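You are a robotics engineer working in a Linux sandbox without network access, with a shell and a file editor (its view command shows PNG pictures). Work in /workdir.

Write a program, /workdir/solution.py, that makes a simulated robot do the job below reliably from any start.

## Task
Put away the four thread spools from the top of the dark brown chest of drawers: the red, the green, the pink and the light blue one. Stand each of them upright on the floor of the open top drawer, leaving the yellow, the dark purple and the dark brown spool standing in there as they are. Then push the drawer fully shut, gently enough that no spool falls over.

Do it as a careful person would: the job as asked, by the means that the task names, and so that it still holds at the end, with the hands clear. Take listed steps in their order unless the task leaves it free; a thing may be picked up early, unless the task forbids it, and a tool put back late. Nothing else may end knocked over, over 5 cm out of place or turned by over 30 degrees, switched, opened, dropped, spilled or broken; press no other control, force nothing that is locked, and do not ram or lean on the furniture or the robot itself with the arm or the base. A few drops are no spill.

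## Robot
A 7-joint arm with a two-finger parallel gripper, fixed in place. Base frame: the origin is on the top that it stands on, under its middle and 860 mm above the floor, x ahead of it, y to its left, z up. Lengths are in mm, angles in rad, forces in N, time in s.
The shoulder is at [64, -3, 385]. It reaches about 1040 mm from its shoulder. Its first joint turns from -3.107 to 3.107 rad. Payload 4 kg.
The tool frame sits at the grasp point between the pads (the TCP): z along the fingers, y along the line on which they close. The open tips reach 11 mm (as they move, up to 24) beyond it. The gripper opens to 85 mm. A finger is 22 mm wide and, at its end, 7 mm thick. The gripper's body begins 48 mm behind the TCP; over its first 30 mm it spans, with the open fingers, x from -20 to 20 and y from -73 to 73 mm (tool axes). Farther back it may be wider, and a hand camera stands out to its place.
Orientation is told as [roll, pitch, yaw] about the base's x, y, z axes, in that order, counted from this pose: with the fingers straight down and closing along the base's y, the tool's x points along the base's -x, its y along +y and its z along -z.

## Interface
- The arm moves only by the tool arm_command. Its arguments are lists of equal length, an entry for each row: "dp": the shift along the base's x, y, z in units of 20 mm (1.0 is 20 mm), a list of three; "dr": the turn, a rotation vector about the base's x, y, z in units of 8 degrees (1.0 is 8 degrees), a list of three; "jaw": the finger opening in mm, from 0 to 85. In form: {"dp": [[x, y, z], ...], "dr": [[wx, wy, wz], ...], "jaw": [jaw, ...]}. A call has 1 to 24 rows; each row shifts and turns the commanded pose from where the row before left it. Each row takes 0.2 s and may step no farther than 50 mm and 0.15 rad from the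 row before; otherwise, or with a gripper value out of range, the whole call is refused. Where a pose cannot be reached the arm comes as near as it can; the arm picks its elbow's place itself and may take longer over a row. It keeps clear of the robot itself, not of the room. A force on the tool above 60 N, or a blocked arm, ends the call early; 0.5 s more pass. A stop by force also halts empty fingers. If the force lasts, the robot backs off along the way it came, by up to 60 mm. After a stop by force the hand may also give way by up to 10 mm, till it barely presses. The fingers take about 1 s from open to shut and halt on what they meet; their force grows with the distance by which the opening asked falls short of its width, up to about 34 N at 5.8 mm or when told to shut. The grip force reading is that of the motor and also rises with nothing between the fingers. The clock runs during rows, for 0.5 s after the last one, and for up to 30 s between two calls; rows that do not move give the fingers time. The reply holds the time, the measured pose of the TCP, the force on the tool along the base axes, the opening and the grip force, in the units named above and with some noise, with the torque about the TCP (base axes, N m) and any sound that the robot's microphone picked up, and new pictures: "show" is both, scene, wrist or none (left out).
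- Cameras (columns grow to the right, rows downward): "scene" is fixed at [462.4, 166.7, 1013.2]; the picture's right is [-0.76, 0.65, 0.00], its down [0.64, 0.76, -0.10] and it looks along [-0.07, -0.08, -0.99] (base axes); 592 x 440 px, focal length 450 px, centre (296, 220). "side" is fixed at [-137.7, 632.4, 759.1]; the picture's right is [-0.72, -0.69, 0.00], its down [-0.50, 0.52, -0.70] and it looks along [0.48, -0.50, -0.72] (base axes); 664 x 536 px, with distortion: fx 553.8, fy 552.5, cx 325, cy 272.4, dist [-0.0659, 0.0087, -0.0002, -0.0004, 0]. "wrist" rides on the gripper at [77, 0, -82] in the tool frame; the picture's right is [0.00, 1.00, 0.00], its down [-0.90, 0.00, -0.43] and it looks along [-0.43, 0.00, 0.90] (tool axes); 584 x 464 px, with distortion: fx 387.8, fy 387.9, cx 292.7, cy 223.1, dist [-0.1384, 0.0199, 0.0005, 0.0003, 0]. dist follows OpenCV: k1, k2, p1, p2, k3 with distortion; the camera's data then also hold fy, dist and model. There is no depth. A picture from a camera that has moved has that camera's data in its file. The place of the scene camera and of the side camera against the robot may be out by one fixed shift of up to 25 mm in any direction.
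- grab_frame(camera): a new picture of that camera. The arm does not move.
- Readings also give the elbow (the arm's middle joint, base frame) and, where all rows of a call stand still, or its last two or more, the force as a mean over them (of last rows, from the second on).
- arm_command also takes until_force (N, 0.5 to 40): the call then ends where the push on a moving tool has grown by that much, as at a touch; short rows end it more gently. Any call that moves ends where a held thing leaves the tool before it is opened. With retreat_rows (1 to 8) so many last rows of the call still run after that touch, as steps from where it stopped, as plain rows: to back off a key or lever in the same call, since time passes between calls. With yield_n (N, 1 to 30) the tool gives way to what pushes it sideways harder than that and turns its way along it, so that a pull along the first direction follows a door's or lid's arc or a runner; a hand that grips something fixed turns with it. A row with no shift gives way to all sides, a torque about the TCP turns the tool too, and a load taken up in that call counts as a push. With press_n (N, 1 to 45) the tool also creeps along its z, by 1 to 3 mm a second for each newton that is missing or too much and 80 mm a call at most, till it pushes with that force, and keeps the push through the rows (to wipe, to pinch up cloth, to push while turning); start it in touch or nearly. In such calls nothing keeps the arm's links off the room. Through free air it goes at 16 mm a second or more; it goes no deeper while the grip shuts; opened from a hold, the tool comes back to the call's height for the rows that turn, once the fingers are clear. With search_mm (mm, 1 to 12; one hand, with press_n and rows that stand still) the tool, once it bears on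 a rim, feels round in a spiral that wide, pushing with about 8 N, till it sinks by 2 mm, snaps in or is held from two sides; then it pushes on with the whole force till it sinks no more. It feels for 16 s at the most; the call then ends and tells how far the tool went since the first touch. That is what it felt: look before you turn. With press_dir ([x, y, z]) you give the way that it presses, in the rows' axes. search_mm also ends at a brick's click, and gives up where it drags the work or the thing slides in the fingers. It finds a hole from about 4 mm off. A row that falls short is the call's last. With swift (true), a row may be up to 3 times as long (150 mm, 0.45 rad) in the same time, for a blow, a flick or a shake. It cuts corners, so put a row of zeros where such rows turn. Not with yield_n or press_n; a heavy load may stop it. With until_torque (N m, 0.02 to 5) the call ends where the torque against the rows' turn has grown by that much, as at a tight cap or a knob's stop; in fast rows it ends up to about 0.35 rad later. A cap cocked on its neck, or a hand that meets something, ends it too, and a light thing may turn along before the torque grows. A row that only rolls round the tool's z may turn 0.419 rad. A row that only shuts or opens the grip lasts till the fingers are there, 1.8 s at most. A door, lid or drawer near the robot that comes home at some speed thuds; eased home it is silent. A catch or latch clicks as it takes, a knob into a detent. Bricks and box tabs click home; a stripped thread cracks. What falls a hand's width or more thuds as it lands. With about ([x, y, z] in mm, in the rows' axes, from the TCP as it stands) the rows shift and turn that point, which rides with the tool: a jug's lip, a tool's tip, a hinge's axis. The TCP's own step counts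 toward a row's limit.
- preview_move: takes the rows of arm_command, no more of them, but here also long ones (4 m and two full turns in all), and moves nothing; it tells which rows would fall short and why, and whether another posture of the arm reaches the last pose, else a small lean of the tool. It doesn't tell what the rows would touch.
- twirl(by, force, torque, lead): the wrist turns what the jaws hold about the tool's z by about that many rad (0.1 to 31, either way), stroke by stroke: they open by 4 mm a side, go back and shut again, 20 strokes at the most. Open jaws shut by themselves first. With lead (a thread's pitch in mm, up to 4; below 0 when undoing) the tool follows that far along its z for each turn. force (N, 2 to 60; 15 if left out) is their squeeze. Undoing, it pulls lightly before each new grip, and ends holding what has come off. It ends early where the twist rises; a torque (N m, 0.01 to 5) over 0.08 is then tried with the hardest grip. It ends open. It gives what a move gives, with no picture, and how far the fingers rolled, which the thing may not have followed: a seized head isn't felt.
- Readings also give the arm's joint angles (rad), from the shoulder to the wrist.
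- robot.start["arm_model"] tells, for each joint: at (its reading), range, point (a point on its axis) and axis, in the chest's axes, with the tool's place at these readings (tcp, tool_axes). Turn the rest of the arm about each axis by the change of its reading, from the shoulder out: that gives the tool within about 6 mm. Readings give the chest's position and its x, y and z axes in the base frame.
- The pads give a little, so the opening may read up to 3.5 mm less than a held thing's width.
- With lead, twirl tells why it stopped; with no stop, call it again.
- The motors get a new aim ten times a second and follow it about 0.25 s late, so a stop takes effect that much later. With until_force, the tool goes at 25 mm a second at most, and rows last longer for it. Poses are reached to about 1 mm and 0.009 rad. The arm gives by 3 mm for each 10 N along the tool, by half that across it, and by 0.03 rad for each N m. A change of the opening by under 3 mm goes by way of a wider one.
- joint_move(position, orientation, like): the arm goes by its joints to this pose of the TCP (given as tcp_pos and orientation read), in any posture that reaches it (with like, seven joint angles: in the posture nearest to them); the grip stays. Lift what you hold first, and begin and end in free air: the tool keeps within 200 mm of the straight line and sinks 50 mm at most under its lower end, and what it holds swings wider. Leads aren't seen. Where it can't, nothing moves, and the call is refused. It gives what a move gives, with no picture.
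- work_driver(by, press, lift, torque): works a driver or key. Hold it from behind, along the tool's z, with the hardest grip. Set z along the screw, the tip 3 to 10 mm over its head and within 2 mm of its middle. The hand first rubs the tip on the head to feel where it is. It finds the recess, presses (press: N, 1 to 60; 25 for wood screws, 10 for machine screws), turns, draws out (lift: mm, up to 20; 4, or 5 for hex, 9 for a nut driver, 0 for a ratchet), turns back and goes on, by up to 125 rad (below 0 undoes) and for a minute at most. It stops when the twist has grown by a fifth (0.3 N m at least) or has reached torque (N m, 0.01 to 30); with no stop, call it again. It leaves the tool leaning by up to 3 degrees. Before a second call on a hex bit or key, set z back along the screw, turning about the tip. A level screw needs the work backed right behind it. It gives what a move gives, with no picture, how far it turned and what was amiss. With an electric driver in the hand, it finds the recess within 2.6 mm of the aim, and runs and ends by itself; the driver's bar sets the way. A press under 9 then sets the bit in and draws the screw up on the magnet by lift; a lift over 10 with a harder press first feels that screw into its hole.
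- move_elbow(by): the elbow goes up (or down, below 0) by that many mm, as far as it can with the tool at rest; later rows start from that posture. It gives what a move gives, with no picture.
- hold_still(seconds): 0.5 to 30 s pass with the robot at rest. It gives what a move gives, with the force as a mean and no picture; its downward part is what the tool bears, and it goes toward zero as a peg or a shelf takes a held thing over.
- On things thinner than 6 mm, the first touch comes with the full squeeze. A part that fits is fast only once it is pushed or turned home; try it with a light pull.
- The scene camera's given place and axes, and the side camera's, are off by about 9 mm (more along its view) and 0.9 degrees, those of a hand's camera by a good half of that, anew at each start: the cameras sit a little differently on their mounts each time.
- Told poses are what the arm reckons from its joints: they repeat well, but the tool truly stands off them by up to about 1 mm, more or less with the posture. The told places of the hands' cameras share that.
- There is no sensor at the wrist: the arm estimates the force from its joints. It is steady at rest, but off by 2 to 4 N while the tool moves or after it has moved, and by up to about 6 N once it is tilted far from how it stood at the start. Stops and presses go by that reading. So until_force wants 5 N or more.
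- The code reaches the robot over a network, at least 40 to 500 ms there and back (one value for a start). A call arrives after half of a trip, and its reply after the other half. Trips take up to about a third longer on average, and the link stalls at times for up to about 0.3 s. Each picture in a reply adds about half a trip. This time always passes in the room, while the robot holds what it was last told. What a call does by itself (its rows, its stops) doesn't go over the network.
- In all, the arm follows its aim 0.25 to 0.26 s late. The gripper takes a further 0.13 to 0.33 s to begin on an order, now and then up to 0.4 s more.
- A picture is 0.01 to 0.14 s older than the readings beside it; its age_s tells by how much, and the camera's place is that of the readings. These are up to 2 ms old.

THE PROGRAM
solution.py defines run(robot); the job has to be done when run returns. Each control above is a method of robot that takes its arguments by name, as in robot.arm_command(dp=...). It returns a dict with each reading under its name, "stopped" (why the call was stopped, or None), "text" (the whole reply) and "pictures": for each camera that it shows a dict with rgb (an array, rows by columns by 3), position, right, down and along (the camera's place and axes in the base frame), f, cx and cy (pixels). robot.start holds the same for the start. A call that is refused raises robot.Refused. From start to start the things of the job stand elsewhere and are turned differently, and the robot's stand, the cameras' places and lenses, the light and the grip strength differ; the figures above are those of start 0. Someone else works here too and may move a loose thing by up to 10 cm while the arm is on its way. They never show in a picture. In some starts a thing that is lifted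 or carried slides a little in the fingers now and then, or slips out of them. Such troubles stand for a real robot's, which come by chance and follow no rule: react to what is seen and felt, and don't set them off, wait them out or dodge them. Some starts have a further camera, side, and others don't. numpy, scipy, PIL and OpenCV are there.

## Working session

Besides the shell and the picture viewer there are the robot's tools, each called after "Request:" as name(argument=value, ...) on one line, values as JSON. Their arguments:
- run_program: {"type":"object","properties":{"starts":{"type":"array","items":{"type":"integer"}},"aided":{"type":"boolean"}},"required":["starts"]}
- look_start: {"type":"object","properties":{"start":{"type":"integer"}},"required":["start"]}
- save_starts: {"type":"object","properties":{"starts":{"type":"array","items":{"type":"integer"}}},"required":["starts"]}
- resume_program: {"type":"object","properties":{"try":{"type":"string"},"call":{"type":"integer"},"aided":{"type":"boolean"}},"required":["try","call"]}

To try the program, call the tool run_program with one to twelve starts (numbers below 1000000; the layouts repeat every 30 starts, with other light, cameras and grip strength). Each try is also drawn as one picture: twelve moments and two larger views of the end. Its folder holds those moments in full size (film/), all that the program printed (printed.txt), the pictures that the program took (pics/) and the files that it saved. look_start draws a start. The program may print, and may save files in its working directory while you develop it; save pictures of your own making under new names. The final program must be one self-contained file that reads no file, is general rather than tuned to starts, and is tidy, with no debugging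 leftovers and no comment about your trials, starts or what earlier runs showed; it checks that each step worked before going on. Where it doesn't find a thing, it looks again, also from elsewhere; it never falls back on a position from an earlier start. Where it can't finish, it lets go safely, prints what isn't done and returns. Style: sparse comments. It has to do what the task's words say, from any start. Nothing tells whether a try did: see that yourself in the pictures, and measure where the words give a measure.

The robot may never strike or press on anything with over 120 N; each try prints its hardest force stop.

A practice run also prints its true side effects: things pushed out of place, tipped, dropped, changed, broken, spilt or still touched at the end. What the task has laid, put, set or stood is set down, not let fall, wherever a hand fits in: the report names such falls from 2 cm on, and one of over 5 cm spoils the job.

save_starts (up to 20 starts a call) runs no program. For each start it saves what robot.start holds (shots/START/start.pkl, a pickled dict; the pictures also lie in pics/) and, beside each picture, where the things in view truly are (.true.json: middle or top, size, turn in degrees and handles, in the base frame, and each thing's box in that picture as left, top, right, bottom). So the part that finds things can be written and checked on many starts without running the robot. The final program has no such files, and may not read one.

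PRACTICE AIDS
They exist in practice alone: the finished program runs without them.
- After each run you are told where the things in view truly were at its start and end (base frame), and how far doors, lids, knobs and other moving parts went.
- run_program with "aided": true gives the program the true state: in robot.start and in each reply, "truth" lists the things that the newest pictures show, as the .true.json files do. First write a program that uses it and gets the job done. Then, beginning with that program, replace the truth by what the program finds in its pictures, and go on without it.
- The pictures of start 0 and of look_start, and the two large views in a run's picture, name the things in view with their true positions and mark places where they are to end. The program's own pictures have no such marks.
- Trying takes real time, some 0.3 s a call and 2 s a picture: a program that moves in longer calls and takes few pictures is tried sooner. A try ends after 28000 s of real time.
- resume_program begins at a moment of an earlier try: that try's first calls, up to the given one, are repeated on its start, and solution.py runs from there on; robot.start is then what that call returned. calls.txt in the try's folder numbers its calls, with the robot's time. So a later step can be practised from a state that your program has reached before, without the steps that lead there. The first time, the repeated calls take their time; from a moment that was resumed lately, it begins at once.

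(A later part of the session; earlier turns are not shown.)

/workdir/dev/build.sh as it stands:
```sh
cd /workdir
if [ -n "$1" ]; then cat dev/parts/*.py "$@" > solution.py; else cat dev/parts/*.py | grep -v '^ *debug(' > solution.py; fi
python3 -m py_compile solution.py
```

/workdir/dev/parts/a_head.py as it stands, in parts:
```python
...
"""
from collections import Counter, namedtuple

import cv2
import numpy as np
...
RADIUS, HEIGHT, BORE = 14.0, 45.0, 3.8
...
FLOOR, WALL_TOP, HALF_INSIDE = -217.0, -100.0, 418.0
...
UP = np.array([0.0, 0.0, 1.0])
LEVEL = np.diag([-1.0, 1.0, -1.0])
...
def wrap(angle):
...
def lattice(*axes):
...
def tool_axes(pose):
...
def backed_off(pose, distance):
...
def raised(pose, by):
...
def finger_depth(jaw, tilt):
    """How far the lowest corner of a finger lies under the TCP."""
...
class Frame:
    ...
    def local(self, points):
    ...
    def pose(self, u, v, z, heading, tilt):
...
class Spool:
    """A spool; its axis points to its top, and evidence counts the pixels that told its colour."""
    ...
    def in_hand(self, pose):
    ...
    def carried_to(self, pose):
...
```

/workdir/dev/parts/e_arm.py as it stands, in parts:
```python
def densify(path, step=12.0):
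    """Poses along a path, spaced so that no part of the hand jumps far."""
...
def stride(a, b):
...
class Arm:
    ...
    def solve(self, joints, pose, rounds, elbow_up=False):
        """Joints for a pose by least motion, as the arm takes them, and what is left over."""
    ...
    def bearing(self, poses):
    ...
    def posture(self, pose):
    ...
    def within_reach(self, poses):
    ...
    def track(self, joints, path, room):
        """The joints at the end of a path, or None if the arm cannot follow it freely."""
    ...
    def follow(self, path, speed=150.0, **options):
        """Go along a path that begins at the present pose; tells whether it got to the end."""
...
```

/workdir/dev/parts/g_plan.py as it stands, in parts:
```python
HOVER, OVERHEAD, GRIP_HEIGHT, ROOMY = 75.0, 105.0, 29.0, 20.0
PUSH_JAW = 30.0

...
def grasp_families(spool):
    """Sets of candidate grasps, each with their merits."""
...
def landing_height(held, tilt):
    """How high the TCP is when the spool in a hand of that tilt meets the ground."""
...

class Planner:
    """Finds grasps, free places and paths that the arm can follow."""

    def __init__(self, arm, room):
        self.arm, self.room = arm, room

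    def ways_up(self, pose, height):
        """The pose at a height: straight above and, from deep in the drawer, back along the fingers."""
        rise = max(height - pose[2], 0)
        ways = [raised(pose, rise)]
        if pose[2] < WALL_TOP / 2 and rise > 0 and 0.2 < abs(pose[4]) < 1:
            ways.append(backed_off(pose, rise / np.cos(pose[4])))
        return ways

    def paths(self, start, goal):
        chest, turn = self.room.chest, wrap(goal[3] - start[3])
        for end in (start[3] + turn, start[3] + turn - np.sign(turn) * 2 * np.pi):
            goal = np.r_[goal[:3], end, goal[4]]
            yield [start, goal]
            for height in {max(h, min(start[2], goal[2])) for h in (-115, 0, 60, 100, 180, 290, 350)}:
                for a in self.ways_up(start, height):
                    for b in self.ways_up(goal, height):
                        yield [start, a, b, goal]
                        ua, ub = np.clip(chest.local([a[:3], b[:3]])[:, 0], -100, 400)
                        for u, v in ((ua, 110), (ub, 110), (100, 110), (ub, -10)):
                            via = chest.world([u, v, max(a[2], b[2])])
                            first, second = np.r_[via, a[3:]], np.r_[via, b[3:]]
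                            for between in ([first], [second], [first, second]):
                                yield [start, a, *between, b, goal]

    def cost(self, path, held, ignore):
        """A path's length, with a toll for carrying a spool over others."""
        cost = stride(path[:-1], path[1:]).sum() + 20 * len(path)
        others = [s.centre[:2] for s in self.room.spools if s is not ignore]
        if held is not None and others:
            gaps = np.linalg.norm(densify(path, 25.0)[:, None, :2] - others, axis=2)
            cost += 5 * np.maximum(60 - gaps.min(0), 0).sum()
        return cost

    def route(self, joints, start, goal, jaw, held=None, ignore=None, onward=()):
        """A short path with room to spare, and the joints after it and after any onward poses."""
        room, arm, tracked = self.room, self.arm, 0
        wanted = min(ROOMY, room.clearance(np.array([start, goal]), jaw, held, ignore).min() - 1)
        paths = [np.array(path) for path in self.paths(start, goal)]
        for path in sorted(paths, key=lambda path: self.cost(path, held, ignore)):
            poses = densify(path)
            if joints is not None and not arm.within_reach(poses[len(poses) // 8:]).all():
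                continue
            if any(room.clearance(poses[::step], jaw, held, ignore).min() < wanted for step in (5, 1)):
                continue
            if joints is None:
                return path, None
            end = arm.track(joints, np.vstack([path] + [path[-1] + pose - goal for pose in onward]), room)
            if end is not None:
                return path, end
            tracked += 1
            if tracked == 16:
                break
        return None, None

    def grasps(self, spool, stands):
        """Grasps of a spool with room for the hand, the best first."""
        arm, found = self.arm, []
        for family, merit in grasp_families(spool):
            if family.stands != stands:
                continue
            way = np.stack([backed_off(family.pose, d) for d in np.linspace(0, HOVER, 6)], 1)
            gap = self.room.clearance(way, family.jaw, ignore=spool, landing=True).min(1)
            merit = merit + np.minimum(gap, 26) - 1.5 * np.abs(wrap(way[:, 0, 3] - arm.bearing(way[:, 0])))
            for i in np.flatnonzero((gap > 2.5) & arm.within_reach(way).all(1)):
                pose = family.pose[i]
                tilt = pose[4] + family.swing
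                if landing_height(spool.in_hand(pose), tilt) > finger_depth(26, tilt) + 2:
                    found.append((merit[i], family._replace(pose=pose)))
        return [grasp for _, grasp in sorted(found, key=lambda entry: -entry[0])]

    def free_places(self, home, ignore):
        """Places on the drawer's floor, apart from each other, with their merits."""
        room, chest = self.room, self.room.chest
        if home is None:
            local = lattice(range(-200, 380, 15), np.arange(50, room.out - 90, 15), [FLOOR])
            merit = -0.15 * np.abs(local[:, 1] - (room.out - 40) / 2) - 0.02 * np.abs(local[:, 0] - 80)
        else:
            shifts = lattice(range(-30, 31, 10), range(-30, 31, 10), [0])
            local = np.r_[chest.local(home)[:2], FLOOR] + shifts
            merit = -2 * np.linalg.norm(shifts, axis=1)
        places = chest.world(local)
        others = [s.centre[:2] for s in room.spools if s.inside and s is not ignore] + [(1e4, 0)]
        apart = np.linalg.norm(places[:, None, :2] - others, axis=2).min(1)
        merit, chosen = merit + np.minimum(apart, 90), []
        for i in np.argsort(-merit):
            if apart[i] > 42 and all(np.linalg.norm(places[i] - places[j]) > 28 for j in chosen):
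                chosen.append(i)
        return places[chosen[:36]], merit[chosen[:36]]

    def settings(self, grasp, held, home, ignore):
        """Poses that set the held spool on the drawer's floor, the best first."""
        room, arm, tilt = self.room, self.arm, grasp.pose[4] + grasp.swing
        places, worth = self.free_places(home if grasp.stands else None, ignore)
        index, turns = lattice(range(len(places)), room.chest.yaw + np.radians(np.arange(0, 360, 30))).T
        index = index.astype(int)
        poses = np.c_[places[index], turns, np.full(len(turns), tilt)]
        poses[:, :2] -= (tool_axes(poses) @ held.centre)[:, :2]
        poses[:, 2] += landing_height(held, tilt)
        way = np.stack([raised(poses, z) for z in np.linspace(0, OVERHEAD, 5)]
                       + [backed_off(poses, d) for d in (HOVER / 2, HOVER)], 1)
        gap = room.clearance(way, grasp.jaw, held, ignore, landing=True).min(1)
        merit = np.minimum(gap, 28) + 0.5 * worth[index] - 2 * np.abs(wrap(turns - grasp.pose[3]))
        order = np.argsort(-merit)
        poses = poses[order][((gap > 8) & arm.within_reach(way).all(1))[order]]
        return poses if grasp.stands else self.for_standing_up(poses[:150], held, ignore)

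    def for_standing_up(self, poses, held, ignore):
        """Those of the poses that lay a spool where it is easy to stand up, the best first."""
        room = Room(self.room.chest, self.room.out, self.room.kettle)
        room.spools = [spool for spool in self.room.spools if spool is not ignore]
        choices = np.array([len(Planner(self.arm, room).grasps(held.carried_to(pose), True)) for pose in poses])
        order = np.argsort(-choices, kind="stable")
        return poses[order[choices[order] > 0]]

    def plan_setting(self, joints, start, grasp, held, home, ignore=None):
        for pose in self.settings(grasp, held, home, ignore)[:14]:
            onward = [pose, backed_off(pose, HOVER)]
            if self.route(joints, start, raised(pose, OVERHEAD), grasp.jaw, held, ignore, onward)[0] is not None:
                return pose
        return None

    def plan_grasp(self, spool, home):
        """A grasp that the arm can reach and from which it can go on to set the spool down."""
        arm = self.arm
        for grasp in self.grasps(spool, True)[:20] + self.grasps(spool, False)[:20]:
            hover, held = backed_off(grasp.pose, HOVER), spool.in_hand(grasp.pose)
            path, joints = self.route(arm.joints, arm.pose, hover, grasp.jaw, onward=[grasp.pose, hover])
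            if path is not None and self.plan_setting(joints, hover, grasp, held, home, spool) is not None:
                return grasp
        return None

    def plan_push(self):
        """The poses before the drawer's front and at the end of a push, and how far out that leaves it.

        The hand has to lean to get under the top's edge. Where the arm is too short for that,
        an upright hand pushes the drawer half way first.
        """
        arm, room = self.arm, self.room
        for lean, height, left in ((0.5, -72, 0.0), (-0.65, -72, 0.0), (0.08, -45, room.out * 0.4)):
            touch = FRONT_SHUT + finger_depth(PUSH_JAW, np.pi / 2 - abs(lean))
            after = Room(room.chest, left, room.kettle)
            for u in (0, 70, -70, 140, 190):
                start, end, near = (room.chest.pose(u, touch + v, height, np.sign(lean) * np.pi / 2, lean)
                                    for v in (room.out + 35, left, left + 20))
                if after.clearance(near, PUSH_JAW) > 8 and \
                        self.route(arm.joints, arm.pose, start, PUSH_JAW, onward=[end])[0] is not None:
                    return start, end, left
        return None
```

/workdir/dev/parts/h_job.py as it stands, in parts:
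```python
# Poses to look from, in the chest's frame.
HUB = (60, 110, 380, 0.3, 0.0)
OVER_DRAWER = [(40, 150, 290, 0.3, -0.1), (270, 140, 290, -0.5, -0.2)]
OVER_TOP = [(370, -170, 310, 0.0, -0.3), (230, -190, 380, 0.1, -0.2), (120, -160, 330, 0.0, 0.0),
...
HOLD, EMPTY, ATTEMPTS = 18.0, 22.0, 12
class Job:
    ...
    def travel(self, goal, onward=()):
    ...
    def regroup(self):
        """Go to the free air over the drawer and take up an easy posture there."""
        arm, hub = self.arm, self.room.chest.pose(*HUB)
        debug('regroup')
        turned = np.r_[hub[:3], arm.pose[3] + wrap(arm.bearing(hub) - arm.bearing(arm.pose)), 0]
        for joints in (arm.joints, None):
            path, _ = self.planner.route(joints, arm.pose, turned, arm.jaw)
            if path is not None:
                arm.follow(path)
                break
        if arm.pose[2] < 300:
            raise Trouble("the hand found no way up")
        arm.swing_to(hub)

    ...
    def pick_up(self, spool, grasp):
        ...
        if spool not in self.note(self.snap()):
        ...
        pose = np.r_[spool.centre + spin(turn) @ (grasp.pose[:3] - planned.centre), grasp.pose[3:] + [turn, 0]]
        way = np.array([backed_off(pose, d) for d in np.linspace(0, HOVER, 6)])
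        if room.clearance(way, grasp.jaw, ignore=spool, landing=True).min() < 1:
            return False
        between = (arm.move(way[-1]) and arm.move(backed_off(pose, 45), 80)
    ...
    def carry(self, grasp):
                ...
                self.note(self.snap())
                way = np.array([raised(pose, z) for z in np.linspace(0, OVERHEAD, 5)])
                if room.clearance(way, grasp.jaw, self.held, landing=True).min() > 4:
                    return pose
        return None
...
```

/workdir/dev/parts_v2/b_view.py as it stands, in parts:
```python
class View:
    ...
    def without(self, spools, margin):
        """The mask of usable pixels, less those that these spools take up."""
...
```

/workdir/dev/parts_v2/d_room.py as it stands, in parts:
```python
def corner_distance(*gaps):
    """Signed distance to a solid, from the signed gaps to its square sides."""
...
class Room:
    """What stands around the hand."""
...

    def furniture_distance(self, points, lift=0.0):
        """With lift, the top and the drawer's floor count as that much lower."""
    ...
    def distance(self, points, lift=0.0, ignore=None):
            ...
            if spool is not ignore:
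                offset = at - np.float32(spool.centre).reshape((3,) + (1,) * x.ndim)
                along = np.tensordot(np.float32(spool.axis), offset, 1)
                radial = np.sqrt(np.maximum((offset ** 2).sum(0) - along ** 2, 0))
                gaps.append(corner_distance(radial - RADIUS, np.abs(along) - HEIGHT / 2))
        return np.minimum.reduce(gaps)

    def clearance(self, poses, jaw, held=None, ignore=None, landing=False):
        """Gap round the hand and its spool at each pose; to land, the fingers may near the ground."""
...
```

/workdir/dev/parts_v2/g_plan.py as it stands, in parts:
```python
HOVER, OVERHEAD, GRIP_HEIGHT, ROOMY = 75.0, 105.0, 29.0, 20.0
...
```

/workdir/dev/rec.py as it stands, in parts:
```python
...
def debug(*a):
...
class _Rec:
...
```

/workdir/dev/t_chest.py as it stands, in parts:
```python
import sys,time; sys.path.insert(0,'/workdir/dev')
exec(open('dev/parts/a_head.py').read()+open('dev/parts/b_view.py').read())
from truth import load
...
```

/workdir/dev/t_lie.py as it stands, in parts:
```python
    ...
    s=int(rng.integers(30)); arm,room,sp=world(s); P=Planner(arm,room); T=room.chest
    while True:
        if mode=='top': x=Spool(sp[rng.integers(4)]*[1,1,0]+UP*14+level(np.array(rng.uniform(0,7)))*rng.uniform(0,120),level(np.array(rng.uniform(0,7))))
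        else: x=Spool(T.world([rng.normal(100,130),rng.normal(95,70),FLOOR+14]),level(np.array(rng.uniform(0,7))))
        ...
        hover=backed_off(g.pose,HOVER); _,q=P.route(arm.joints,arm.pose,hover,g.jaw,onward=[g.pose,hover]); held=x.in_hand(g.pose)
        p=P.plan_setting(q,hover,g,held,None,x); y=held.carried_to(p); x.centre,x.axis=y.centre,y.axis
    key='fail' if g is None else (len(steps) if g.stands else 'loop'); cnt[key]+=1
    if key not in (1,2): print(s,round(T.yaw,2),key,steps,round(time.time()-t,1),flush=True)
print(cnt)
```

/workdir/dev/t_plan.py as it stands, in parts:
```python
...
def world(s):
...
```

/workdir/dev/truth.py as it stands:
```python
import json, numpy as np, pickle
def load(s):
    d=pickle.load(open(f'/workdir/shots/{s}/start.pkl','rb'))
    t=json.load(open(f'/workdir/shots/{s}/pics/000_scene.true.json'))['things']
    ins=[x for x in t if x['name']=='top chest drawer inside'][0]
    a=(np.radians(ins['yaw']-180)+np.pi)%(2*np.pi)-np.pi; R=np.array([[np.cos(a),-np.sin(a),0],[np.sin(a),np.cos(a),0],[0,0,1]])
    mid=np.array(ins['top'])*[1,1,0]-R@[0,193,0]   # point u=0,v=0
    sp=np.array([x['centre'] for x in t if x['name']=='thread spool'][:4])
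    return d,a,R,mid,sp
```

```bash
cd /workdir && python3 - <<'E'
s=open('dev/t_lie.py').read()
s=s.replace("    while True:\n","""    for _ in range(rng.integers(4)):
        pl,w=P.free_places(None,None); room.spools.append(Spool(pl[rng.integers(3)]+UP*22.5))
    while True:
""",1).replace("print(s,round(T.yaw,2),key","print(s,round(T.yaw,2),len(room.spools),key").replace("if key not in (1,2):","if key not in (1,2) or time.time()-t>15:")
open('dev/t_lie.py','w').write(s)
E
(timeout 570 python3 -u dev/t_lie.py 90 1 > /tmp/lie1.txt 2>&1 &); timeout 570 python3 -u dev/t_lie.py 60 4 top; sleep 1; cat /tmp/lie1.txt
```

```text
17 0.0 7 fail [([467, -377], -93)] 0.0
19 0.79 6 fail [([399, -196], 45)] 0.0
22 0.79 7 loop [([347, -88], -79), ([-80, 185], 180), ([-80, 185], 180), ([-80, 185], 180)] 18.1
1 0.0 5 fail [([418, -262], -107)] 0.2
7 0.0 6 loop [([247, -114], 157), ([340, 65], -180), ([340, 65], -180), ([340, 65], -180)] 24.3
6 0.0 4 fail [([158, -202], 42)] 0.0
1 0.0 5 fail [([148, -153], 23)] 0.0
15 0.0 6 loop [([123, -149], -135), ([340, 65], -180), ([340, 65], -180), ([340, 65], -180)] 24.9
6 0.0 6 loop [([228, -77], -173), ([340, 65], -180), ([340, 65], -180), ([340, 65], -180)] 22.8
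Counter({1: 27, 2: 24, 'fail': 5, 'loop': 4})
26 0.79 5 loop [([104, 133], 87), ([310, 65], -180), ([310, 65], 180), ([310, 65], -180)] 21.6
3 0.0 7 loop [([91, 29], -156), ([310, 65], 180), ([340, 65], -180), ([340, 65], -180)] 23.2
22 0.79 7 fail [([59, 99], -146)] 0.2
2 0.79 7 fail [([336, 53], -162)] 0.0
4 0.0 4 3 [([71, 22], -37), ([55, 65], 0), ([25, 95], 0)] 7.3
```

```bash
cd /workdir && sleep 200; cat /tmp/lie1.txt; cat > /tmp/dbg.py <<'E'
import sys
src=open('/workdir/dev/t_plan.py').read().split("if __name__")[0]; exec(src)
for s,extra in ((15,2),(6,2),(3,3)):
    arm,room,sp=world(s); P=Planner(arm,room); T=room.chest
    for _ in range(extra):
        pl,w=P.free_places(None,None); room.spools.append(Spool(pl[0]+UP*22.5))
    print([T.local(x.centre).round()[:2].tolist() for x in room.spools])
    x=Spool(T.world([340,65,FLOOR+14]),T.turn@[-1,0,0]); room.spools.append(x)
    for g in P.grasps(x,True)[:20]:
        hover,held=backed_off(g.pose,HOVER),x.in_hand(g.pose)
        path,q=P.route(arm.joints,arm.pose,hover,g.jaw,onward=[g.pose,hover])
        print(np.degrees(g.pose[4]).round(),path is not None,len(P.settings(g,held,None,x)),path is not None and P.plan_setting(q,hover,g,held,None,x) is not None,end=' | ')
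    print()
E
python3 /tmp/dbg.py
```

```text
26 0.79 5 loop [([104, 133], 87), ([310, 65], -180), ([310, 65], 180), ([310, 65], -180)] 21.6
3 0.0 7 loop [([91, 29], -156), ([310, 65], 180), ([340, 65], -180), ([340, 65], -180)] 23.2
22 0.79 7 fail [([59, 99], -146)] 0.2
2 0.79 7 fail [([336, 53], -162)] 0.0
4 0.0 4 3 [([71, 22], -37), ([55, 65], 0), ([25, 95], 0)] 7.3
Counter({1: 46, 2: 39, 'loop': 2, 'fail': 2, 3: 1})
[[210.0, 123.0], [-60.0, 53.0], [-170.0, 143.0], [85.0, 125.0], [-5.0, 125.0]]
35.0 False 65 False | 40.0 False 97 False | -35.0 False 12 False | -40.0 False 38 False | 35.0 False 72 False | -30.0 False 8 False | -45.0 False 73 False | -35.0 False 25 False | 40.0 False 104 False | -40.0 False 43 False | -30.0 False 7 False | 30.0 False 22 False | -45.0 False 91 False | -30.0 False 9 False | 25.0 False 7 False | 30.0 False 44 False | 25.0 False 9 False | -60.0 False 128 False | -50.0 False 101 False | -65.0 False 125 False | 
[[210.0, 123.0], [-60.0, 53.0], [-170.0, 143.0], [85.0, 125.0], [-5.0, 125.0]]
35.0 False 60 False | 40.0 False 90 False | -35.0 False 11 False | -40.0 False 35 False | 35.0 False 65 False | -30.0 False 6 False | -45.0 False 76 False | -35.0 False 22 False | 40.0 False 100 False | -40.0 False 41 False | -30.0 False 7 False | 30.0 False 24 False | -45.0 False 94 False | -30.0 False 9 False | 25.0 False 8 False | 30.0 False 47 False | 25.0 False 11 False | -60.0 False 126 False | -50.0 False 99 False | -65.0 False 125 False | 
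[[210.0, 123.0], [-60.0, 53.0], [-170.0, 143.0], [85.0, 125.0], [-5.0, 125.0], [310.0, 125.0]]
10.0 False 0 False | 15.0 False 0 False | 10.0 False 0 False | 
```

```bash
cd /workdir && cat > /tmp/dbg.py <<'E'
import sys
src=open('/workdir/dev/t_plan.py').read().split("if __name__")[0]; exec(src)
for s,extra in ((6,2),):
    arm,room,sp=world(s); P=Planner(arm,room); T=room.chest
    x=Spool(T.world([340,65,FLOOR+14]),T.turn@[-1,0,0]); room.spools.append(x)
    for g in P.grasps(x,True)[:6]:
        hover,held=backed_off(g.pose,HOVER),x.in_hand(g.pose)
        path,_=P.route(None,arm.pose,hover,g.jaw)
        q=arm.posture(g.pose); q,err,piv=arm.solve(q,g.pose,5)
        links=np.vstack([piv[2], np.linspace(piv[3], piv[5], 6)])
        print(np.degrees(g.pose[4]).round(),None if path is None else len(path),q.round(2),round(err,1),room.distance(links).round(),T.local(links[-1]).round(),T.local(links[1]).round())
E
python3 /tmp/dbg.py
```

```text
35.0 None [ 0.37  1.6   0.    1.34 -0.52 -0.43  3.31] 1.0 [146. 303. 274. 254. 195. 139.  92.] [161.  65.  65.] [104.  36. 373.]
40.0 None [ 0.38  1.63  0.    1.37 -0.46 -0.57  3.23] 1.2 [145. 302. 276. 240. 181. 126.  81.] [139.  65.  48.] [101.  43. 359.]
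-35.0 None [ 0.37  1.6   0.    1.34 -0.52 -0.43  0.17] 1.0 [146. 303. 274. 254. 195. 139.  92.] [161.  65.  65.] [104.  36. 373.]
-40.0 2 [ 0.38  1.63  0.    1.37 -0.46 -0.57  0.09] 1.2 [145. 302. 276. 240. 181. 126.  81.] [139.  65.  48.] [101.  43. 359.]
35.0 None [ 0.37  1.6   0.    1.36 -0.51 -0.44  3.3 ] 0.6 [146. 304. 276. 255. 196. 140.  92.] [156.  65.  65.] [104.  37. 374.]
-30.0 None [ 0.35  1.58  0.    1.29 -0.67 -0.28  0.34] 0.0 [146. 302. 271. 249. 207. 151. 102.] [185.  65.  79.] [107.  29. 382.]
```

```bash
cd /workdir && python3 - <<'E'
G='dev/parts/g_plan.py'
s=open(G).read()
a=s.index('    def route(self'); b=s.index('    def grasps(self')
s=s[:a]+'''    def clear_paths(self, start, goal, jaw, held=None, ignore=None):
        """The paths on which the hand touches nothing: roomy before tight, short before long."""
        room = self.room
        ends = room.clearance(np.array([start, goal]), jaw, held, ignore).min()
        paths = sorted(map(np.array, self.paths(start, goal)), key=lambda path: self.cost(path, held, ignore))
        for wanted in (min(ROOMY, ends - 1), min(TIGHT, ends - 1)):
            paths, trying = [], paths
            for path in trying:
                poses = densify(path)
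                if all(room.clearance(poses[::step], jaw, held, ignore).min() >= wanted for step in (5, 1)):
                    yield path
                else:
                    paths.append(path)

    def route(self, joints, start, goal, jaw, held=None, ignore=None, onward=()):
        """A clear path that the arm can follow, and the joints after it and after any onward poses."""
        arm = self.arm
        paths = (path for path in self.clear_paths(start, goal, jaw, held, ignore)
                 if all(arm.within_reach(poses).all() for poses in np.array_split(densify(path), 8)[1:]))
        for path in islice(paths, 20):
            end = arm.track(joints, np.vstack([path] + [path[-1] + pose - goal for pose in onward]), self.room)
            if end is not None:
                return path, end
        return None, None

'''+s[b:]
s=s.replace('HOVER, OVERHEAD, GRIP_HEIGHT, ROOMY = 75.0, 105.0, 29.0, 20.0\nPUSH_JAW = 30.0','HOVER, OVERHEAD, GRIP_HEIGHT = 75.0, 105.0, 29.0\nROOMY, TIGHT, PUSH_JAW = 20.0, 8.0, 30.0')
open(G,'w').write(s)
A='dev/parts/a_head.py'; s=open(A).read(); s=s.replace('from collections import Counter, namedtuple\n','from collections import Counter, namedtuple\nfrom itertools import islice\n'); open(A,'w').write(s)
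H='dev/parts/h_job.py'; s=open(H).read()
old=s[s.index('        for joints in (arm.joints, None):'):s.index('        if arm.pose[2] < 300:')]
s=s.replace(old,'''        if not self.travel(turned):
            for path in islice(self.planner.clear_paths(arm.pose, turned, arm.jaw), 1):
                arm.follow(path)
''')
open(H,'w').write(s)
E
(timeout 570 python3 -u dev/t_lie.py 70 1 > /tmp/lie1.txt 2>&1 &); timeout 570 python3 -u dev/t_lie.py 60 4 top; sleep 1; cat /tmp/lie1.txt
```

```text
17 0.0 7 fail [([467, -377], -93)] 0.0
19 0.79 6 fail [([399, -196], 45)] 0.0
22 0.79 7 loop [([347, -88], -79), ([-80, 185], 180), ([-80, 185], 180), ([-80, 185], 180)] 23.1
1 0.0 5 fail [([418, -262], -107)] 1.4
6 0.0 4 fail [([158, -202], 42)] 0.0
1 0.0 5 fail [([148, -153], 23)] 0.0
Counter({2: 27, 1: 27, 'fail': 5, 'loop': 1})
26 0.79 5 loop [([104, 133], 87), ([310, 65], -180), ([310, 65], 180), ([310, 65], -180)] 43.3
22 0.79 7 fail [([59, 99], -146)] 0.3
```

```bash
cd /workdir && sleep 120; cat /tmp/lie1.txt; python3 - <<'E'
G='dev/parts/g_plan.py'
s=open(G).read()
a=s.index('        return poses if grasp.stands else'); b=s.index('    def plan_push')
s=s[:a].replace('        poses = poses[order][((gap > 8) & arm.within_reach(way).all(1))[order]]\n','        return poses[order][((gap > TIGHT) & arm.within_reach(way).all(1))[order]]\n')+'''
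    def plan_setting(self, joints, start, grasp, held, home, ignore=None):
        """A pose to set the held spool down in; one that is laid has to be fit to stand up next."""
        poses = self.settings(grasp, held, home, ignore)
        later = Planner(self.arm, self.room.without(ignore))
        if not grasp.stands:
            choices = np.array([len(later.grasps(held.carried_to(pose), True)) for pose in poses[:120]])
            poses = poses[[i for i in np.argsort(-choices, kind="stable") if choices[i]]]
        for pose in poses[:14]:
            clear = backed_off(pose, HOVER)
            _, after = self.route(joints, start, raised(pose, OVERHEAD), grasp.jaw, held, ignore, [pose, clear])
            if after is not None and (grasp.stands or later.can_stand_up(held.carried_to(pose), home)):
                return pose
        return None

    def first_feasible(self, joints, start, spool, grasps, home):
        """The first grasp that the arm can reach and from which it can go on to set the spool down."""
        for grasp in grasps:
            hover, held = backed_off(grasp.pose, HOVER), spool.in_hand(grasp.pose)
            _, after = self.route(joints, start, hover, grasp.jaw, onward=[grasp.pose, hover])
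            if after is not None and self.plan_setting(after, hover, grasp, held, home, spool) is not None:
                return grasp
        return None

    def can_stand_up(self, spool, home):
        hub = self.room.chest.pose(*HUB)
        return self.first_feasible(self.arm.posture(hub), hub, spool, self.grasps(spool, True)[:5], home)

    def plan_grasp(self, spool, home):
        grasps = self.grasps(spool, True)[:20] + self.grasps(spool, False)[:20]
        return self.first_feasible(self.arm.joints, self.arm.pose, spool, grasps, home)

'''+s[b:]
s=s.replace('_, after = self.route(joints, start, raised(pose, OVERHEAD), grasp.jaw, held, ignore, [pose, clear])\n            if after is not None and','path, _ = self.route(joints, start, raised(pose, OVERHEAD), grasp.jaw, held, ignore, [pose, clear])\n            if path is not None and')
s=s.replace('ROOMY, TIGHT, PUSH_JAW = 20.0, 8.0, 30.0\n','ROOMY, TIGHT, PUSH_JAW = 20.0, 8.0, 30.0\n# A pose in the free air over the drawer, in the chest\'s frame.\nHUB = (60, 110, 380, 0.3, 0.0)\n')
open(G,'w').write(s)
H='dev/parts/h_job.py'; s=open(H).read(); s=s.replace('HUB = (60, 110, 380, 0.3, 0.0)\n',''); open(H,'w').write(s)
D='dev/parts/d_room.py'; s=open(D).read()
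s=s.replace('''    def furniture_distance(''','''    def without(self, spool):
        room = Room(self.chest, self.out, self.kettle)
        room.spools = [other for other in self.spools if other is not spool]
        return room

    def furniture_distance(''')
open(D,'w').write(s)
E
grep -n "ignore" dev/parts/*.py
```

```text
26 0.79 5 loop [([104, 133], 87), ([310, 65], -180), ([310, 65], 180), ([310, 65], -180)] 43.3
22 0.79 7 fail [([59, 99], -146)] 0.3
2 0.79 7 fail [([336, 53], -162)] 0.0
13 0.0 6 3 [([-129, 23], -58), ([40, 65], 0), ([310, 185], 180)] 15.0
4 0.0 4 3 [([71, 22], -37), ([55, 65], 0), ([25, 95], 0)] 14.4
Counter({1: 38, 2: 27, 'fail': 2, 3: 2, 'loop': 1})
dev/parts/d_room.py:71:    def distance(self, points, lift=0.0, ignore=None):
dev/parts/d_room.py:80:            if spool is not ignore:
dev/parts/d_room.py:87:    def clearance(self, poses, jaw, held=None, ignore=None, landing=False):
dev/parts/d_room.py:94:        return (self.distance(points, lift, ignore) - spheres[:, 3]).min(-1)
dev/parts/g_plan.py:73:    def cost(self, path, held, ignore):
dev/parts/g_plan.py:76:        others = [s.centre[:2] for s in self.room.spools if s is not ignore]
dev/parts/g_plan.py:82:    def clear_paths(self, start, goal, jaw, held=None, ignore=None):
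dev/parts/g_plan.py:85:        ends = room.clearance(np.array([start, goal]), jaw, held, ignore).min()
dev/parts/g_plan.py:86:        paths = sorted(map(np.array, self.paths(start, goal)), key=lambda path: self.cost(path, held, ignore))
dev/parts/g_plan.py:91:                if all(room.clearance(poses[::step], jaw, held, ignore).min() >= wanted for step in (5, 1)):
dev/parts/g_plan.py:96:    def route(self, joints, start, goal, jaw, held=None, ignore=None, onward=()):
dev/parts/g_plan.py:99:        paths = (path for path in self.clear_paths(start, goal, jaw, held, ignore)
dev/parts/g_plan.py:114:            gap = self.room.clearance(way, family.jaw, ignore=spool, landing=True).min(1)
dev/parts/g_plan.py:123:    def free_places(self, home, ignore):
dev/parts/g_plan.py:134:        others = [s.centre[:2] for s in room.spools if s.inside and s is not ignore] + [(1e4, 0)]
dev/parts/g_plan.py:142:    def settings(self, grasp, held, home, ignore):
dev/parts/g_plan.py:145:        places, worth = self.free_places(home if grasp.stands else None, ignore)
dev/parts/g_plan.py:153:        gap = room.clearance(way, grasp.jaw, held, ignore, landing=True).min(1)
dev/parts/g_plan.py:158:    def plan_setting(self, joints, start, grasp, held, home, ignore=None):
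dev/parts/g_plan.py:160:        poses = self.settings(grasp, held, home, ignore)
dev/parts/g_plan.py:161:        later = Planner(self.arm, self.room.without(ignore))
dev/parts/g_plan.py:167:            path, _ = self.route(joints, start, raised(pose, OVERHEAD), grasp.jaw, held, ignore, [pose, clear])
dev/parts/h_job.py:169:        if room.clearance(way, grasp.jaw, ignore=spool, landing=True).min() < 1:
```

```bash
cd /workdir && python3 - <<'E'
G='dev/parts/g_plan.py'
s=open(G).read()
a=s.index('class Planner'); b=s.index('    def plan_push')
s=s[:a]+'''class Planner:
    """Finds grasps, free places and paths that the arm can follow."""

    def __init__(self, arm, room):
        self.arm, self.room = arm, room

    def paths(self, start, goal):
        chest, turn = self.room.chest, wrap(goal[3] - start[3])
        for end in (start[3] + turn, start[3] + turn - np.sign(turn) * 2 * np.pi):
            goal = np.r_[goal[:3], end, goal[4]]
            yield [start, goal]
            for height in {max(h, min(start[2], goal[2])) for h in (-115, 0, 60, 100, 180, 290, 350)}:
                for a, b in product(ways_up(start, height), ways_up(goal, height)):
                    yield [start, a, b, goal]
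                    ua, ub = np.clip(chest.local([a[:3], b[:3]])[:, 0], -100, 400)
                    for u, v in ((ua, 110), (ub, 110), (100, 110), (ub, -10)):
                        via = chest.world([u, v, max(a[2], b[2])])
                        first, second = np.r_[via, a[3:]], np.r_[via, b[3:]]
                        for between in ([first], [second], [first, second]):
                            yield [start, a, *between, b, goal]

    def cost(self, path, held):
        """A path's length, with a toll for carrying a spool over others."""
        cost = stride(path[:-1], path[1:]).sum() + 20 * len(path)
        others = [spool.centre[:2] for spool in self.room.spools]
        if held is not None and others:
            gaps = np.linalg.norm(densify(path, 25.0)[:, None, :2] - others, axis=2)
            cost += 5 * np.maximum(60 - gaps.min(0), 0).sum()
        return cost

    def clear_paths(self, start, goal, jaw, held=None):
        """The paths on which the hand touches nothing: roomy before tight, short before long."""
        room = self.room
        ends = room.clearance(np.array([start, goal]), jaw, held).min()
        paths = sorted(map(np.array, self.paths(start, goal)), key=lambda path: self.cost(path, held))
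        for wanted in (min(ROOMY, ends - 1), min(TIGHT, ends - 1)):
            paths, trying = [], paths
            for path in trying:
                poses = densify(path)
                if all(room.clearance(poses[::step], jaw, held).min() >= wanted for step in (5, 1)):
                    yield path
                else:
                    paths.append(path)

    def route(self, joints, start, goal, jaw, held=None, onward=()):
        """A clear path that the arm can follow, and the joints after it and after any onward poses."""
        arm = self.arm
        paths = (path for path in self.clear_paths(start, goal, jaw, held)
                 if arm.within_reach(np.vstack(np.array_split(densify(path), 8)[1:])).all())
        for path in islice(paths, 20):
            end = arm.track(joints, np.vstack([path] + [path[-1] + pose - goal for pose in onward]), self.room)
            if end is not None:
                return path, end
        return None, None

    def grasps(self, spool, stands):
        """Grasps of a spool with room for the hand, the best first."""
        arm, room, found = self.arm, self.room.without(spool), []
        for family, merit in grasp_families(spool):
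            if family.stands != stands:
                continue
            way = approach(family.pose)
            gap = room.clearance(way, family.jaw, landing=True).min(0)
            merit = merit + np.minimum(gap, 26) - 1.5 * np.abs(wrap(way[0, :, 3] - arm.bearing(way[0])))
            for i in np.flatnonzero((gap > 2.5) & arm.within_reach(way).all(0)):
                pose = family.pose[i]
                tilt = pose[4] + family.swing
                if landing_height(spool.in_hand(pose), tilt) > finger_depth(26, tilt) + 2:
                    found.append((merit[i], family._replace(pose=pose)))
        return [grasp for _, grasp in sorted(found, key=lambda entry: -entry[0])]

    def free_places(self, home):
        """Places on the drawer's floor, apart from each other, with their merits."""
        room, chest = self.room, self.room.chest
        if home is None:
            local = lattice(range(-200, 380, 15), np.arange(50, room.out - 90, 15), [FLOOR])
            merit = -0.15 * np.abs(local[:, 1] - (room.out - 40) / 2) - 0.02 * np.abs(local[:, 0] - 80)
        else:
            shifts = lattice(range(-30, 31, 10), range(-30, 31, 10), [0])
            local = np.r_[chest.local(home)[:2], FLOOR] + shifts
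            merit = -2 * np.linalg.norm(shifts, axis=1)
        places = chest.world(local)
        others = [spool.centre[:2] for spool in room.spools if spool.inside] + [(1e4, 0)]
        apart = np.linalg.norm(places[:, None, :2] - others, axis=2).min(1)
        merit, chosen = merit + np.minimum(apart, 90), []
        for i in np.argsort(-merit):
            if apart[i] > 42 and all(np.linalg.norm(places[i] - places[j]) > 28 for j in chosen):
                chosen.append(i)
        return places[chosen[:36]], merit[chosen[:36]]

    def settings(self, grasp, held, home):
        """Poses that set the held spool on the drawer's floor, the best first."""
        room, tilt = self.room, grasp.pose[4] + grasp.swing
        places, worth = self.free_places(home if grasp.stands else None)
        index, turns = lattice(range(len(places)), room.chest.yaw + np.radians(np.arange(0, 360, 30))).T
        index = index.astype(int)
        poses = np.c_[places[index], turns, np.full(len(turns), tilt)]
        poses[:, :2] -= (tool_axes(poses) @ held.centre)[:, :2]
        poses[:, 2] += landing_height(held, tilt)
        way = np.vstack([descent(poses), approach(poses)[2::3]])
        gap = room.clearance(way, grasp.jaw, held, landing=True).min(0)
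        merit = np.minimum(gap, 28) + 0.5 * worth[index] - 2 * np.abs(wrap(turns - grasp.pose[3]))
        order = np.argsort(-merit)
        return poses[order][((gap > TIGHT) & self.arm.within_reach(way).all(0))[order]]

    def plan_setting(self, joints, start, grasp, held, home):
        """A pose to set the held spool down in; one that is laid has to be fit to stand up next."""
        poses = self.settings(grasp, held, home)
        if not grasp.stands:
            choices = np.array([len(self.grasps(held.carried_to(pose), True)) for pose in poses[:120]])
            poses = poses[[i for i in np.argsort(-choices, kind="stable") if choices[i]]]
        for pose in poses[:14]:
            onward = [pose, backed_off(pose, HOVER)]
            path, _ = self.route(joints, start, raised(pose, OVERHEAD), grasp.jaw, held, onward)
            if path is not None and (grasp.stands or self.can_stand_up(held.carried_to(pose), home)):
                return pose
        return None

    def first_feasible(self, joints, start, spool, grasps, home):
        """The first grasp that the arm can reach and from which it can go on to set the spool down."""
        later = Planner(self.arm, self.room.without(spool))
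        for grasp in grasps:
            hover, held = backed_off(grasp.pose, HOVER), spool.in_hand(grasp.pose)
            _, after = self.route(joints, start, hover, grasp.jaw, onward=[grasp.pose, hover])
            if after is not None and later.plan_setting(after, hover, grasp, held, home) is not None:
                return grasp
        return None

    def can_stand_up(self, spool, home):
        hub, grasps = self.room.chest.pose(*HUB), self.grasps(spool, True)[:5]
        return self.first_feasible(self.arm.posture(hub), hub, spool, grasps, home) is not None

    def plan_grasp(self, spool, home):
        grasps = self.grasps(spool, True)[:20] + self.grasps(spool, False)[:20]
        return self.first_feasible(self.arm.joints, self.arm.pose, spool, grasps, home)

'''+s[b:]
s=s.replace('''class Planner:''','''def approach(poses):
    return np.stack([backed_off(poses, distance) for distance in np.linspace(0, HOVER, 6)])


def descent(poses):
    return np.stack([raised(poses, height) for height in np.linspace(0, OVERHEAD, 5)])


def ways_up(pose, height):
    """The pose at a height: straight above and, from deep in the drawer, back along the fingers."""
    rise = max(height - pose[2], 0)
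    ways = [raised(pose, rise)]
    if pose[2] < WALL_TOP / 2 and rise > 0 and 0.2 < abs(pose[4]) < 1:
        ways.append(backed_off(pose, rise / np.cos(pose[4])))
    return ways


class Planner:''')
open(G,'w').write(s)
def sub(path, old, new):
    s=open(path).read(); assert s.count(old)==1,(path,old,s.count(old)); open(path,'w').write(s.replace(old,new))
A,D,H=['dev/parts/'+n for n in ('a_head.py','d_room.py','h_job.py')]
sub(A,'import islice','import islice, product')
sub(D,'def distance(self, points, lift=0.0, ignore=None):','def distance(self, points, lift=0.0):')
sub(D,'''            if spool is not ignore:
                offset = at - np.float32(spool.centre).reshape((3,) + (1,) * x.ndim)
                along = np.tensordot(np.float32(spool.axis), offset, 1)
                radial = np.sqrt(np.maximum((offset ** 2).sum(0) - along ** 2, 0))
                gaps.append(corner_distance(radial - RADIUS, np.abs(along) - HEIGHT / 2))
''','''            offset = at - np.float32(spool.centre).reshape((3,) + (1,) * x.ndim)
            along = np.tensordot(np.float32(spool.axis), offset, 1)
            radial = np.sqrt(np.maximum((offset ** 2).sum(0) - along ** 2, 0))
            gaps.append(corner_distance(radial - RADIUS, np.abs(along) - HEIGHT / 2))
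''')
sub(D,'held=None, ignore=None, landing','held=None, landing')
sub(D,'self.distance(points, lift, ignore)','self.distance(points, lift)')
sub(H,'''        way = np.array([backed_off(pose, d) for d in np.linspace(0, HOVER, 6)])
        if room.clearance(way, grasp.jaw, ignore=spool, landing=True).min() < 1:
''','''        way = approach(pose)
        if room.without(spool).clearance(way, grasp.jaw, landing=True).min() < 1:
''')
sub(H,'''                way = np.array([raised(pose, z) for z in np.linspace(0, OVERHEAD, 5)])
                if room.clearance(way, grasp.jaw, self.held, landing=True).min() > 4:
''','''                if room.clearance(descent(pose), grasp.jaw, self.held, landing=True).min() > 4:
''')
s=open('dev/t_lie.py').read()
s=s.replace('P.free_places(None,None)','P.free_places(None)').replace('p=P.plan_setting(q,hover,g,held,None,x)','p=Planner(arm,room.without(x)).plan_setting(q,hover,g,held,None)')
open('dev/t_lie.py','w').write(s)
E
(timeout 560 python3 -u dev/t_lie.py 60 1 > /tmp/lie1.txt 2>&1 &); timeout 560 python3 -u dev/t_lie.py 60 5; sleep 1; cat /tmp/lie1.txt
```

```text
22 0.79 7 2 [([276, 67], -150), ([145, 80], 0)] 30.4
9 0.79 4 2 [([40, 61], -61), ([145, 185], -150)] 16.9
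1 0.0 7 fail [([381, 58], -83)] 0.0
22 0.79 4 fail [([-183, 102], 123)] 0.0
Counter({2: 36, 1: 22, 'fail': 2})
22 0.79 7 fail [([59, 99], -146)] 0.3
9 0.79 4 2 [([119, 82], -125), ([-35, 140], 0)] 15.7
2 0.79 7 fail [([336, 53], -162)] 0.0
Counter({1: 33, 2: 25, 'fail': 2})
```

```bash
cd /workdir && cat > dev/drop.py <<'E'


_rng = np.random.default_rng()
_plain = _Rec.__getattr__
_drops = [0]
def _with_drops(s, name):
    call = _plain(s, name)
    def wrapped(**kw):
        if name == 'arm_command' and kw['jaw'][0] == HOLD and len(kw['jaw']) > 9 and 'until_force' not in kw and _drops[0] < DROPS and _rng.random() < DROP_RATE:
            k = _rng.integers(4, len(kw['jaw']) - 3); _drops[0] += 1
            last = [e[2] for e in s.log if 'orientation' in e[2]][-1]
            y = (Rotation.from_euler('xyz', last['orientation']).as_matrix() @ LEVEL)[:, 1]
            y = Rotation.from_rotvec(np.sum(kw['dr'][:k + 4], 0) * np.radians(8)).apply(y)
            call(**dict(kw, dp=kw['dp'][:k], dr=kw['dr'][:k], jaw=[HOLD] * k))
            last = s.log[-1][2]
            y = (Rotation.from_euler('xyz', last['orientation']).as_matrix() @ LEVEL)[:, 1] * _rng.choice([-1, 1]) * KICK
            call(dp=[[0, 0, 0]] * 2, dr=[y.tolist()] * 2, jaw=[HOLD] * 2)
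            call(**dict(kw, dp=kw['dp'][k:k + 4], dr=[(-y / 2).tolist()] * len(kw['dp'][k:k + 4]), jaw=[45.0] * len(kw['dp'][k:k + 4])))
            r = call(dp=[[0, 0, 0]], dr=[[0, 0, 0]], jaw=[HOLD]); debug('INJECTED DROP', r['tcp_pos'])
            return dict(r, stopped='dropped')
        return call(**kw)
    return wrapped
_Rec.__getattr__ = _with_drops
DROPS, DROP_RATE, KICK = 3, 0.4, 0.9
E
sh dev/build.sh dev/rec.py dev/drop.py && echo ok
```

```text
ok
```

Request:
run_program(starts=[7,9,14], aided=true)

```text
start 7: the program ran to its end; ended at 222 s after 128 calls; force stops 0; side effects: spool green tipped; spool green was dropped, not set down; spool pink was dropped, not set down; picture: runs/010_start7/film.png
truly, at the start (base frame, mm): thread spool middle [471.0, 79.0, 23.0], turned 12.0 degrees; top chest drawer inside top [300.0, 193.0, -217.0], turned 180.0 degrees; thread spool middle [365.0, 12.0, 23.0], turned -162.0 degrees; thread spool middle [678.0, 54.0, 23.0], turned -167.0 degrees; thread spool middle [524.0, 94.0, 23.0], turned -42.0 degrees; top chest drawer middle [300.0, 256.0, -169.0], slid to 300.0 (shut 0.0, open 343.0); kettle lid middle [564.0, -121.0, 215.0], turned to -0.0 degrees (shut 0.0, open 82.0); kettle middle [536.0, -120.0, 114.0], turned 180.0 degrees; kettle base plug middle [370.0, -338.0, 140.0], turned 180.0 degrees; kettle switch middle [512.0, -24.0, 38.0], turned to 0.0 degrees (shut 0.0, open 14.0); kettle base middle [568.0, -120.0, 12.0], turned 180.0 degrees; kettle base cord middle [428.0, -286.0, 23.0]; desk lamp plug middle [220.0, -338.0, 140.0], turned 180.0 degrees
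truly, at the end (base frame, mm): thread spool middle [401.0, 233.0, -195.0], turned 26.0 degrees; top chest drawer inside top [300.0, 193.0, -217.0], turned 180.0 degrees; thread spool middle [694.0, 341.0, -204.0], turned -35.0 degrees; thread spool middle [219.0, 248.0, -195.0], turned -166.0 degrees; thread spool middle [305.0, 234.0, -195.0], turned 68.0 degrees; top chest drawer middle [300.0, 256.0, -169.0], slid to 300.0 (shut 0.0, open 343.0); kettle switch middle [512.0, -24.0, 38.0], turned to 0.0 degrees (shut 0.0, open 14.0); kettle lid middle [564.0, -121.0, 215.0], turned to -0.0 degrees (shut 0.0, open 82.0); kettle middle [536.0, -120.0, 114.0], turned 180.0 degrees
truly, parts that move: top chest drawer slides from 0 (shut) to 343 (open) mm: 300 at the start, 300 to 300 on the way, 300 at the end; kettle lid turns from 0 (shut) to 82 (open) degrees: -0 at the start, -0 to -0 on the way, -0 at the end; kettle switch turns from 0 (shut) to 14 (open) degrees: 0 at the start, 0 to 0 on the way, 0 at the end; middle chest drawer slides from 0 (shut) to 343 (open) mm: 0 at the start, 0 to 0 on the way, 0 at the end
The pink spool slipped out of the fingers.
The green spool slipped out of the fingers.
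Not done: not standing in the drawer: the green spool. The drawer is not shut.

start 9: the program ran to its end; ended at 447 s after 219 calls; force stops 0; side effects: spool red tipped; picture: runs/010_start9/film.png
truly, at the start (base frame, mm): thread spool middle [296.0, 231.0, 23.0], turned -122.0 degrees; top chest drawer inside top [111.0, 384.0, -217.0], turned -135.0 degrees; thread spool middle [404.0, 470.0, 23.0], turned -161.0 degrees; thread spool middle [362.0, 214.0, 23.0], turned -148.0 degrees; thread spool middle [216.0, 236.0, 23.0], turned 174.0 degrees; top chest drawer middle [66.0, 429.0, -169.0], slid to 300.0 (shut 0.0, open 343.0)
truly, at the end (base frame, mm): thread spool middle [547.0, 454.0, -195.0], turned -23.0 degrees; thread spool middle [355.0, 261.0, -195.0], turned -163.0 degrees; thread spool middle [531.0, 356.0, -195.0], turned -164.0 degrees; thread spool middle [290.0, 196.0, -195.0], turned 159.0 degrees; top chest drawer middle [279.0, 216.0, -169.0], slid to -0.0 (shut 0.0, open 343.0); kettle switch middle [414.0, 381.0, 38.0], turned to 0.0 degrees (shut 0.0, open 14.0); kettle middle [500.0, 330.0, 114.0], turned -135.0 degrees; thread spool middle [160.0, 94.0, -195.0], turned -165.0 degrees; kettle base middle [522.0, 352.0, 12.0], turned -135.0 degrees; kettle lid middle [520.0, 349.0, 215.0], turned to -0.0 degrees (shut 0.0, open 82.0); thread spool middle [302.0, 108.0, -195.0], turned 33.0 degrees; desk lamp cord middle [300.0, -20.0, 38.0]; thread spool middle [443.0, 349.0, -195.0], turned 50.0 degrees
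truly, parts that move: top chest drawer slides from 0 (shut) to 343 (open) mm: 300 at the start, -0 to 300 on the way, -0 at the end; kettle lid turns from 0 (shut) to 82 (open) degrees: -0 at the start, -0 to -0 on the way, -0 at the end; kettle switch turns from 0 (shut) to 14 (open) degrees: 0 at the start, 0 to 0 on the way, 0 at the end; middle chest drawer slides from 0 (shut) to 343 (open) mm: 0 at the start, 0 to 0 on the way, 0 at the end
The red spool slipped out of the fingers.
The red spool slipped out of the fingers.
The red spool slipped out of the fingers.
The spools stand in the drawer, and it is shut.

start 14: the program ran to its end; ended at 353 s after 173 calls; force stops 0; side effects: spool green tipped; picture: runs/010_start14/film.png
truly, at the start (base frame, mm): thread spool middle [742.0, -29.0, 23.0], turned 39.0 degrees; top chest drawer inside top [350.0, 193.0, -217.0], turned 180.0 degrees; thread spool middle [632.0, 84.0, 23.0], turned -155.0 degrees; thread spool middle [772.0, 34.0, 23.0], turned -177.0 degrees; thread spool middle [669.0, 16.0, 23.0], turned -109.0 degrees; top chest drawer middle [350.0, 256.0, -169.0], slid to 300.0 (shut 0.0, open 343.0); kettle lid middle [614.0, -121.0, 215.0], turned to -0.0 degrees (shut 0.0, open 82.0); kettle base plug middle [420.0, -338.0, 140.0], turned 180.0 degrees; kettle middle [586.0, -120.0, 114.0], turned 180.0 degrees; kettle base cord middle [478.0, -286.0, 23.0]; desk lamp plug middle [270.0, -338.0, 140.0], turned 180.0 degrees; kettle base middle [618.0, -120.0, 12.0], turned 180.0 degrees; kettle switch middle [562.0, -24.0, 38.0], turned to 0.0 degrees (shut 0.0, open 14.0); desk lamp cord middle [198.0, -226.0, 38.0]
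truly, at the end (base frame, mm): 
truly, parts that move: top chest drawer slides from 0 (shut) to 343 (open) mm: 300 at the start, 25 to 300 on the way, 25 at the end; kettle lid turns from 0 (shut) to 82 (open) degrees: -0 at the start, -0 to -0 on the way, -0 at the end; kettle switch turns from 0 (shut) to 14 (open) degrees: 0 at the start, 0 to 0 on the way, 0 at the end; middle chest drawer slides from 0 (shut) to 343 (open) mm: 0 at the start, 0 to 0 on the way, 0 at the end
The green spool slipped out of the fingers.
The green spool slipped out of the fingers.
The light blue spool slipped out of the fingers.
The spools stand in the drawer, and it is shut.
```

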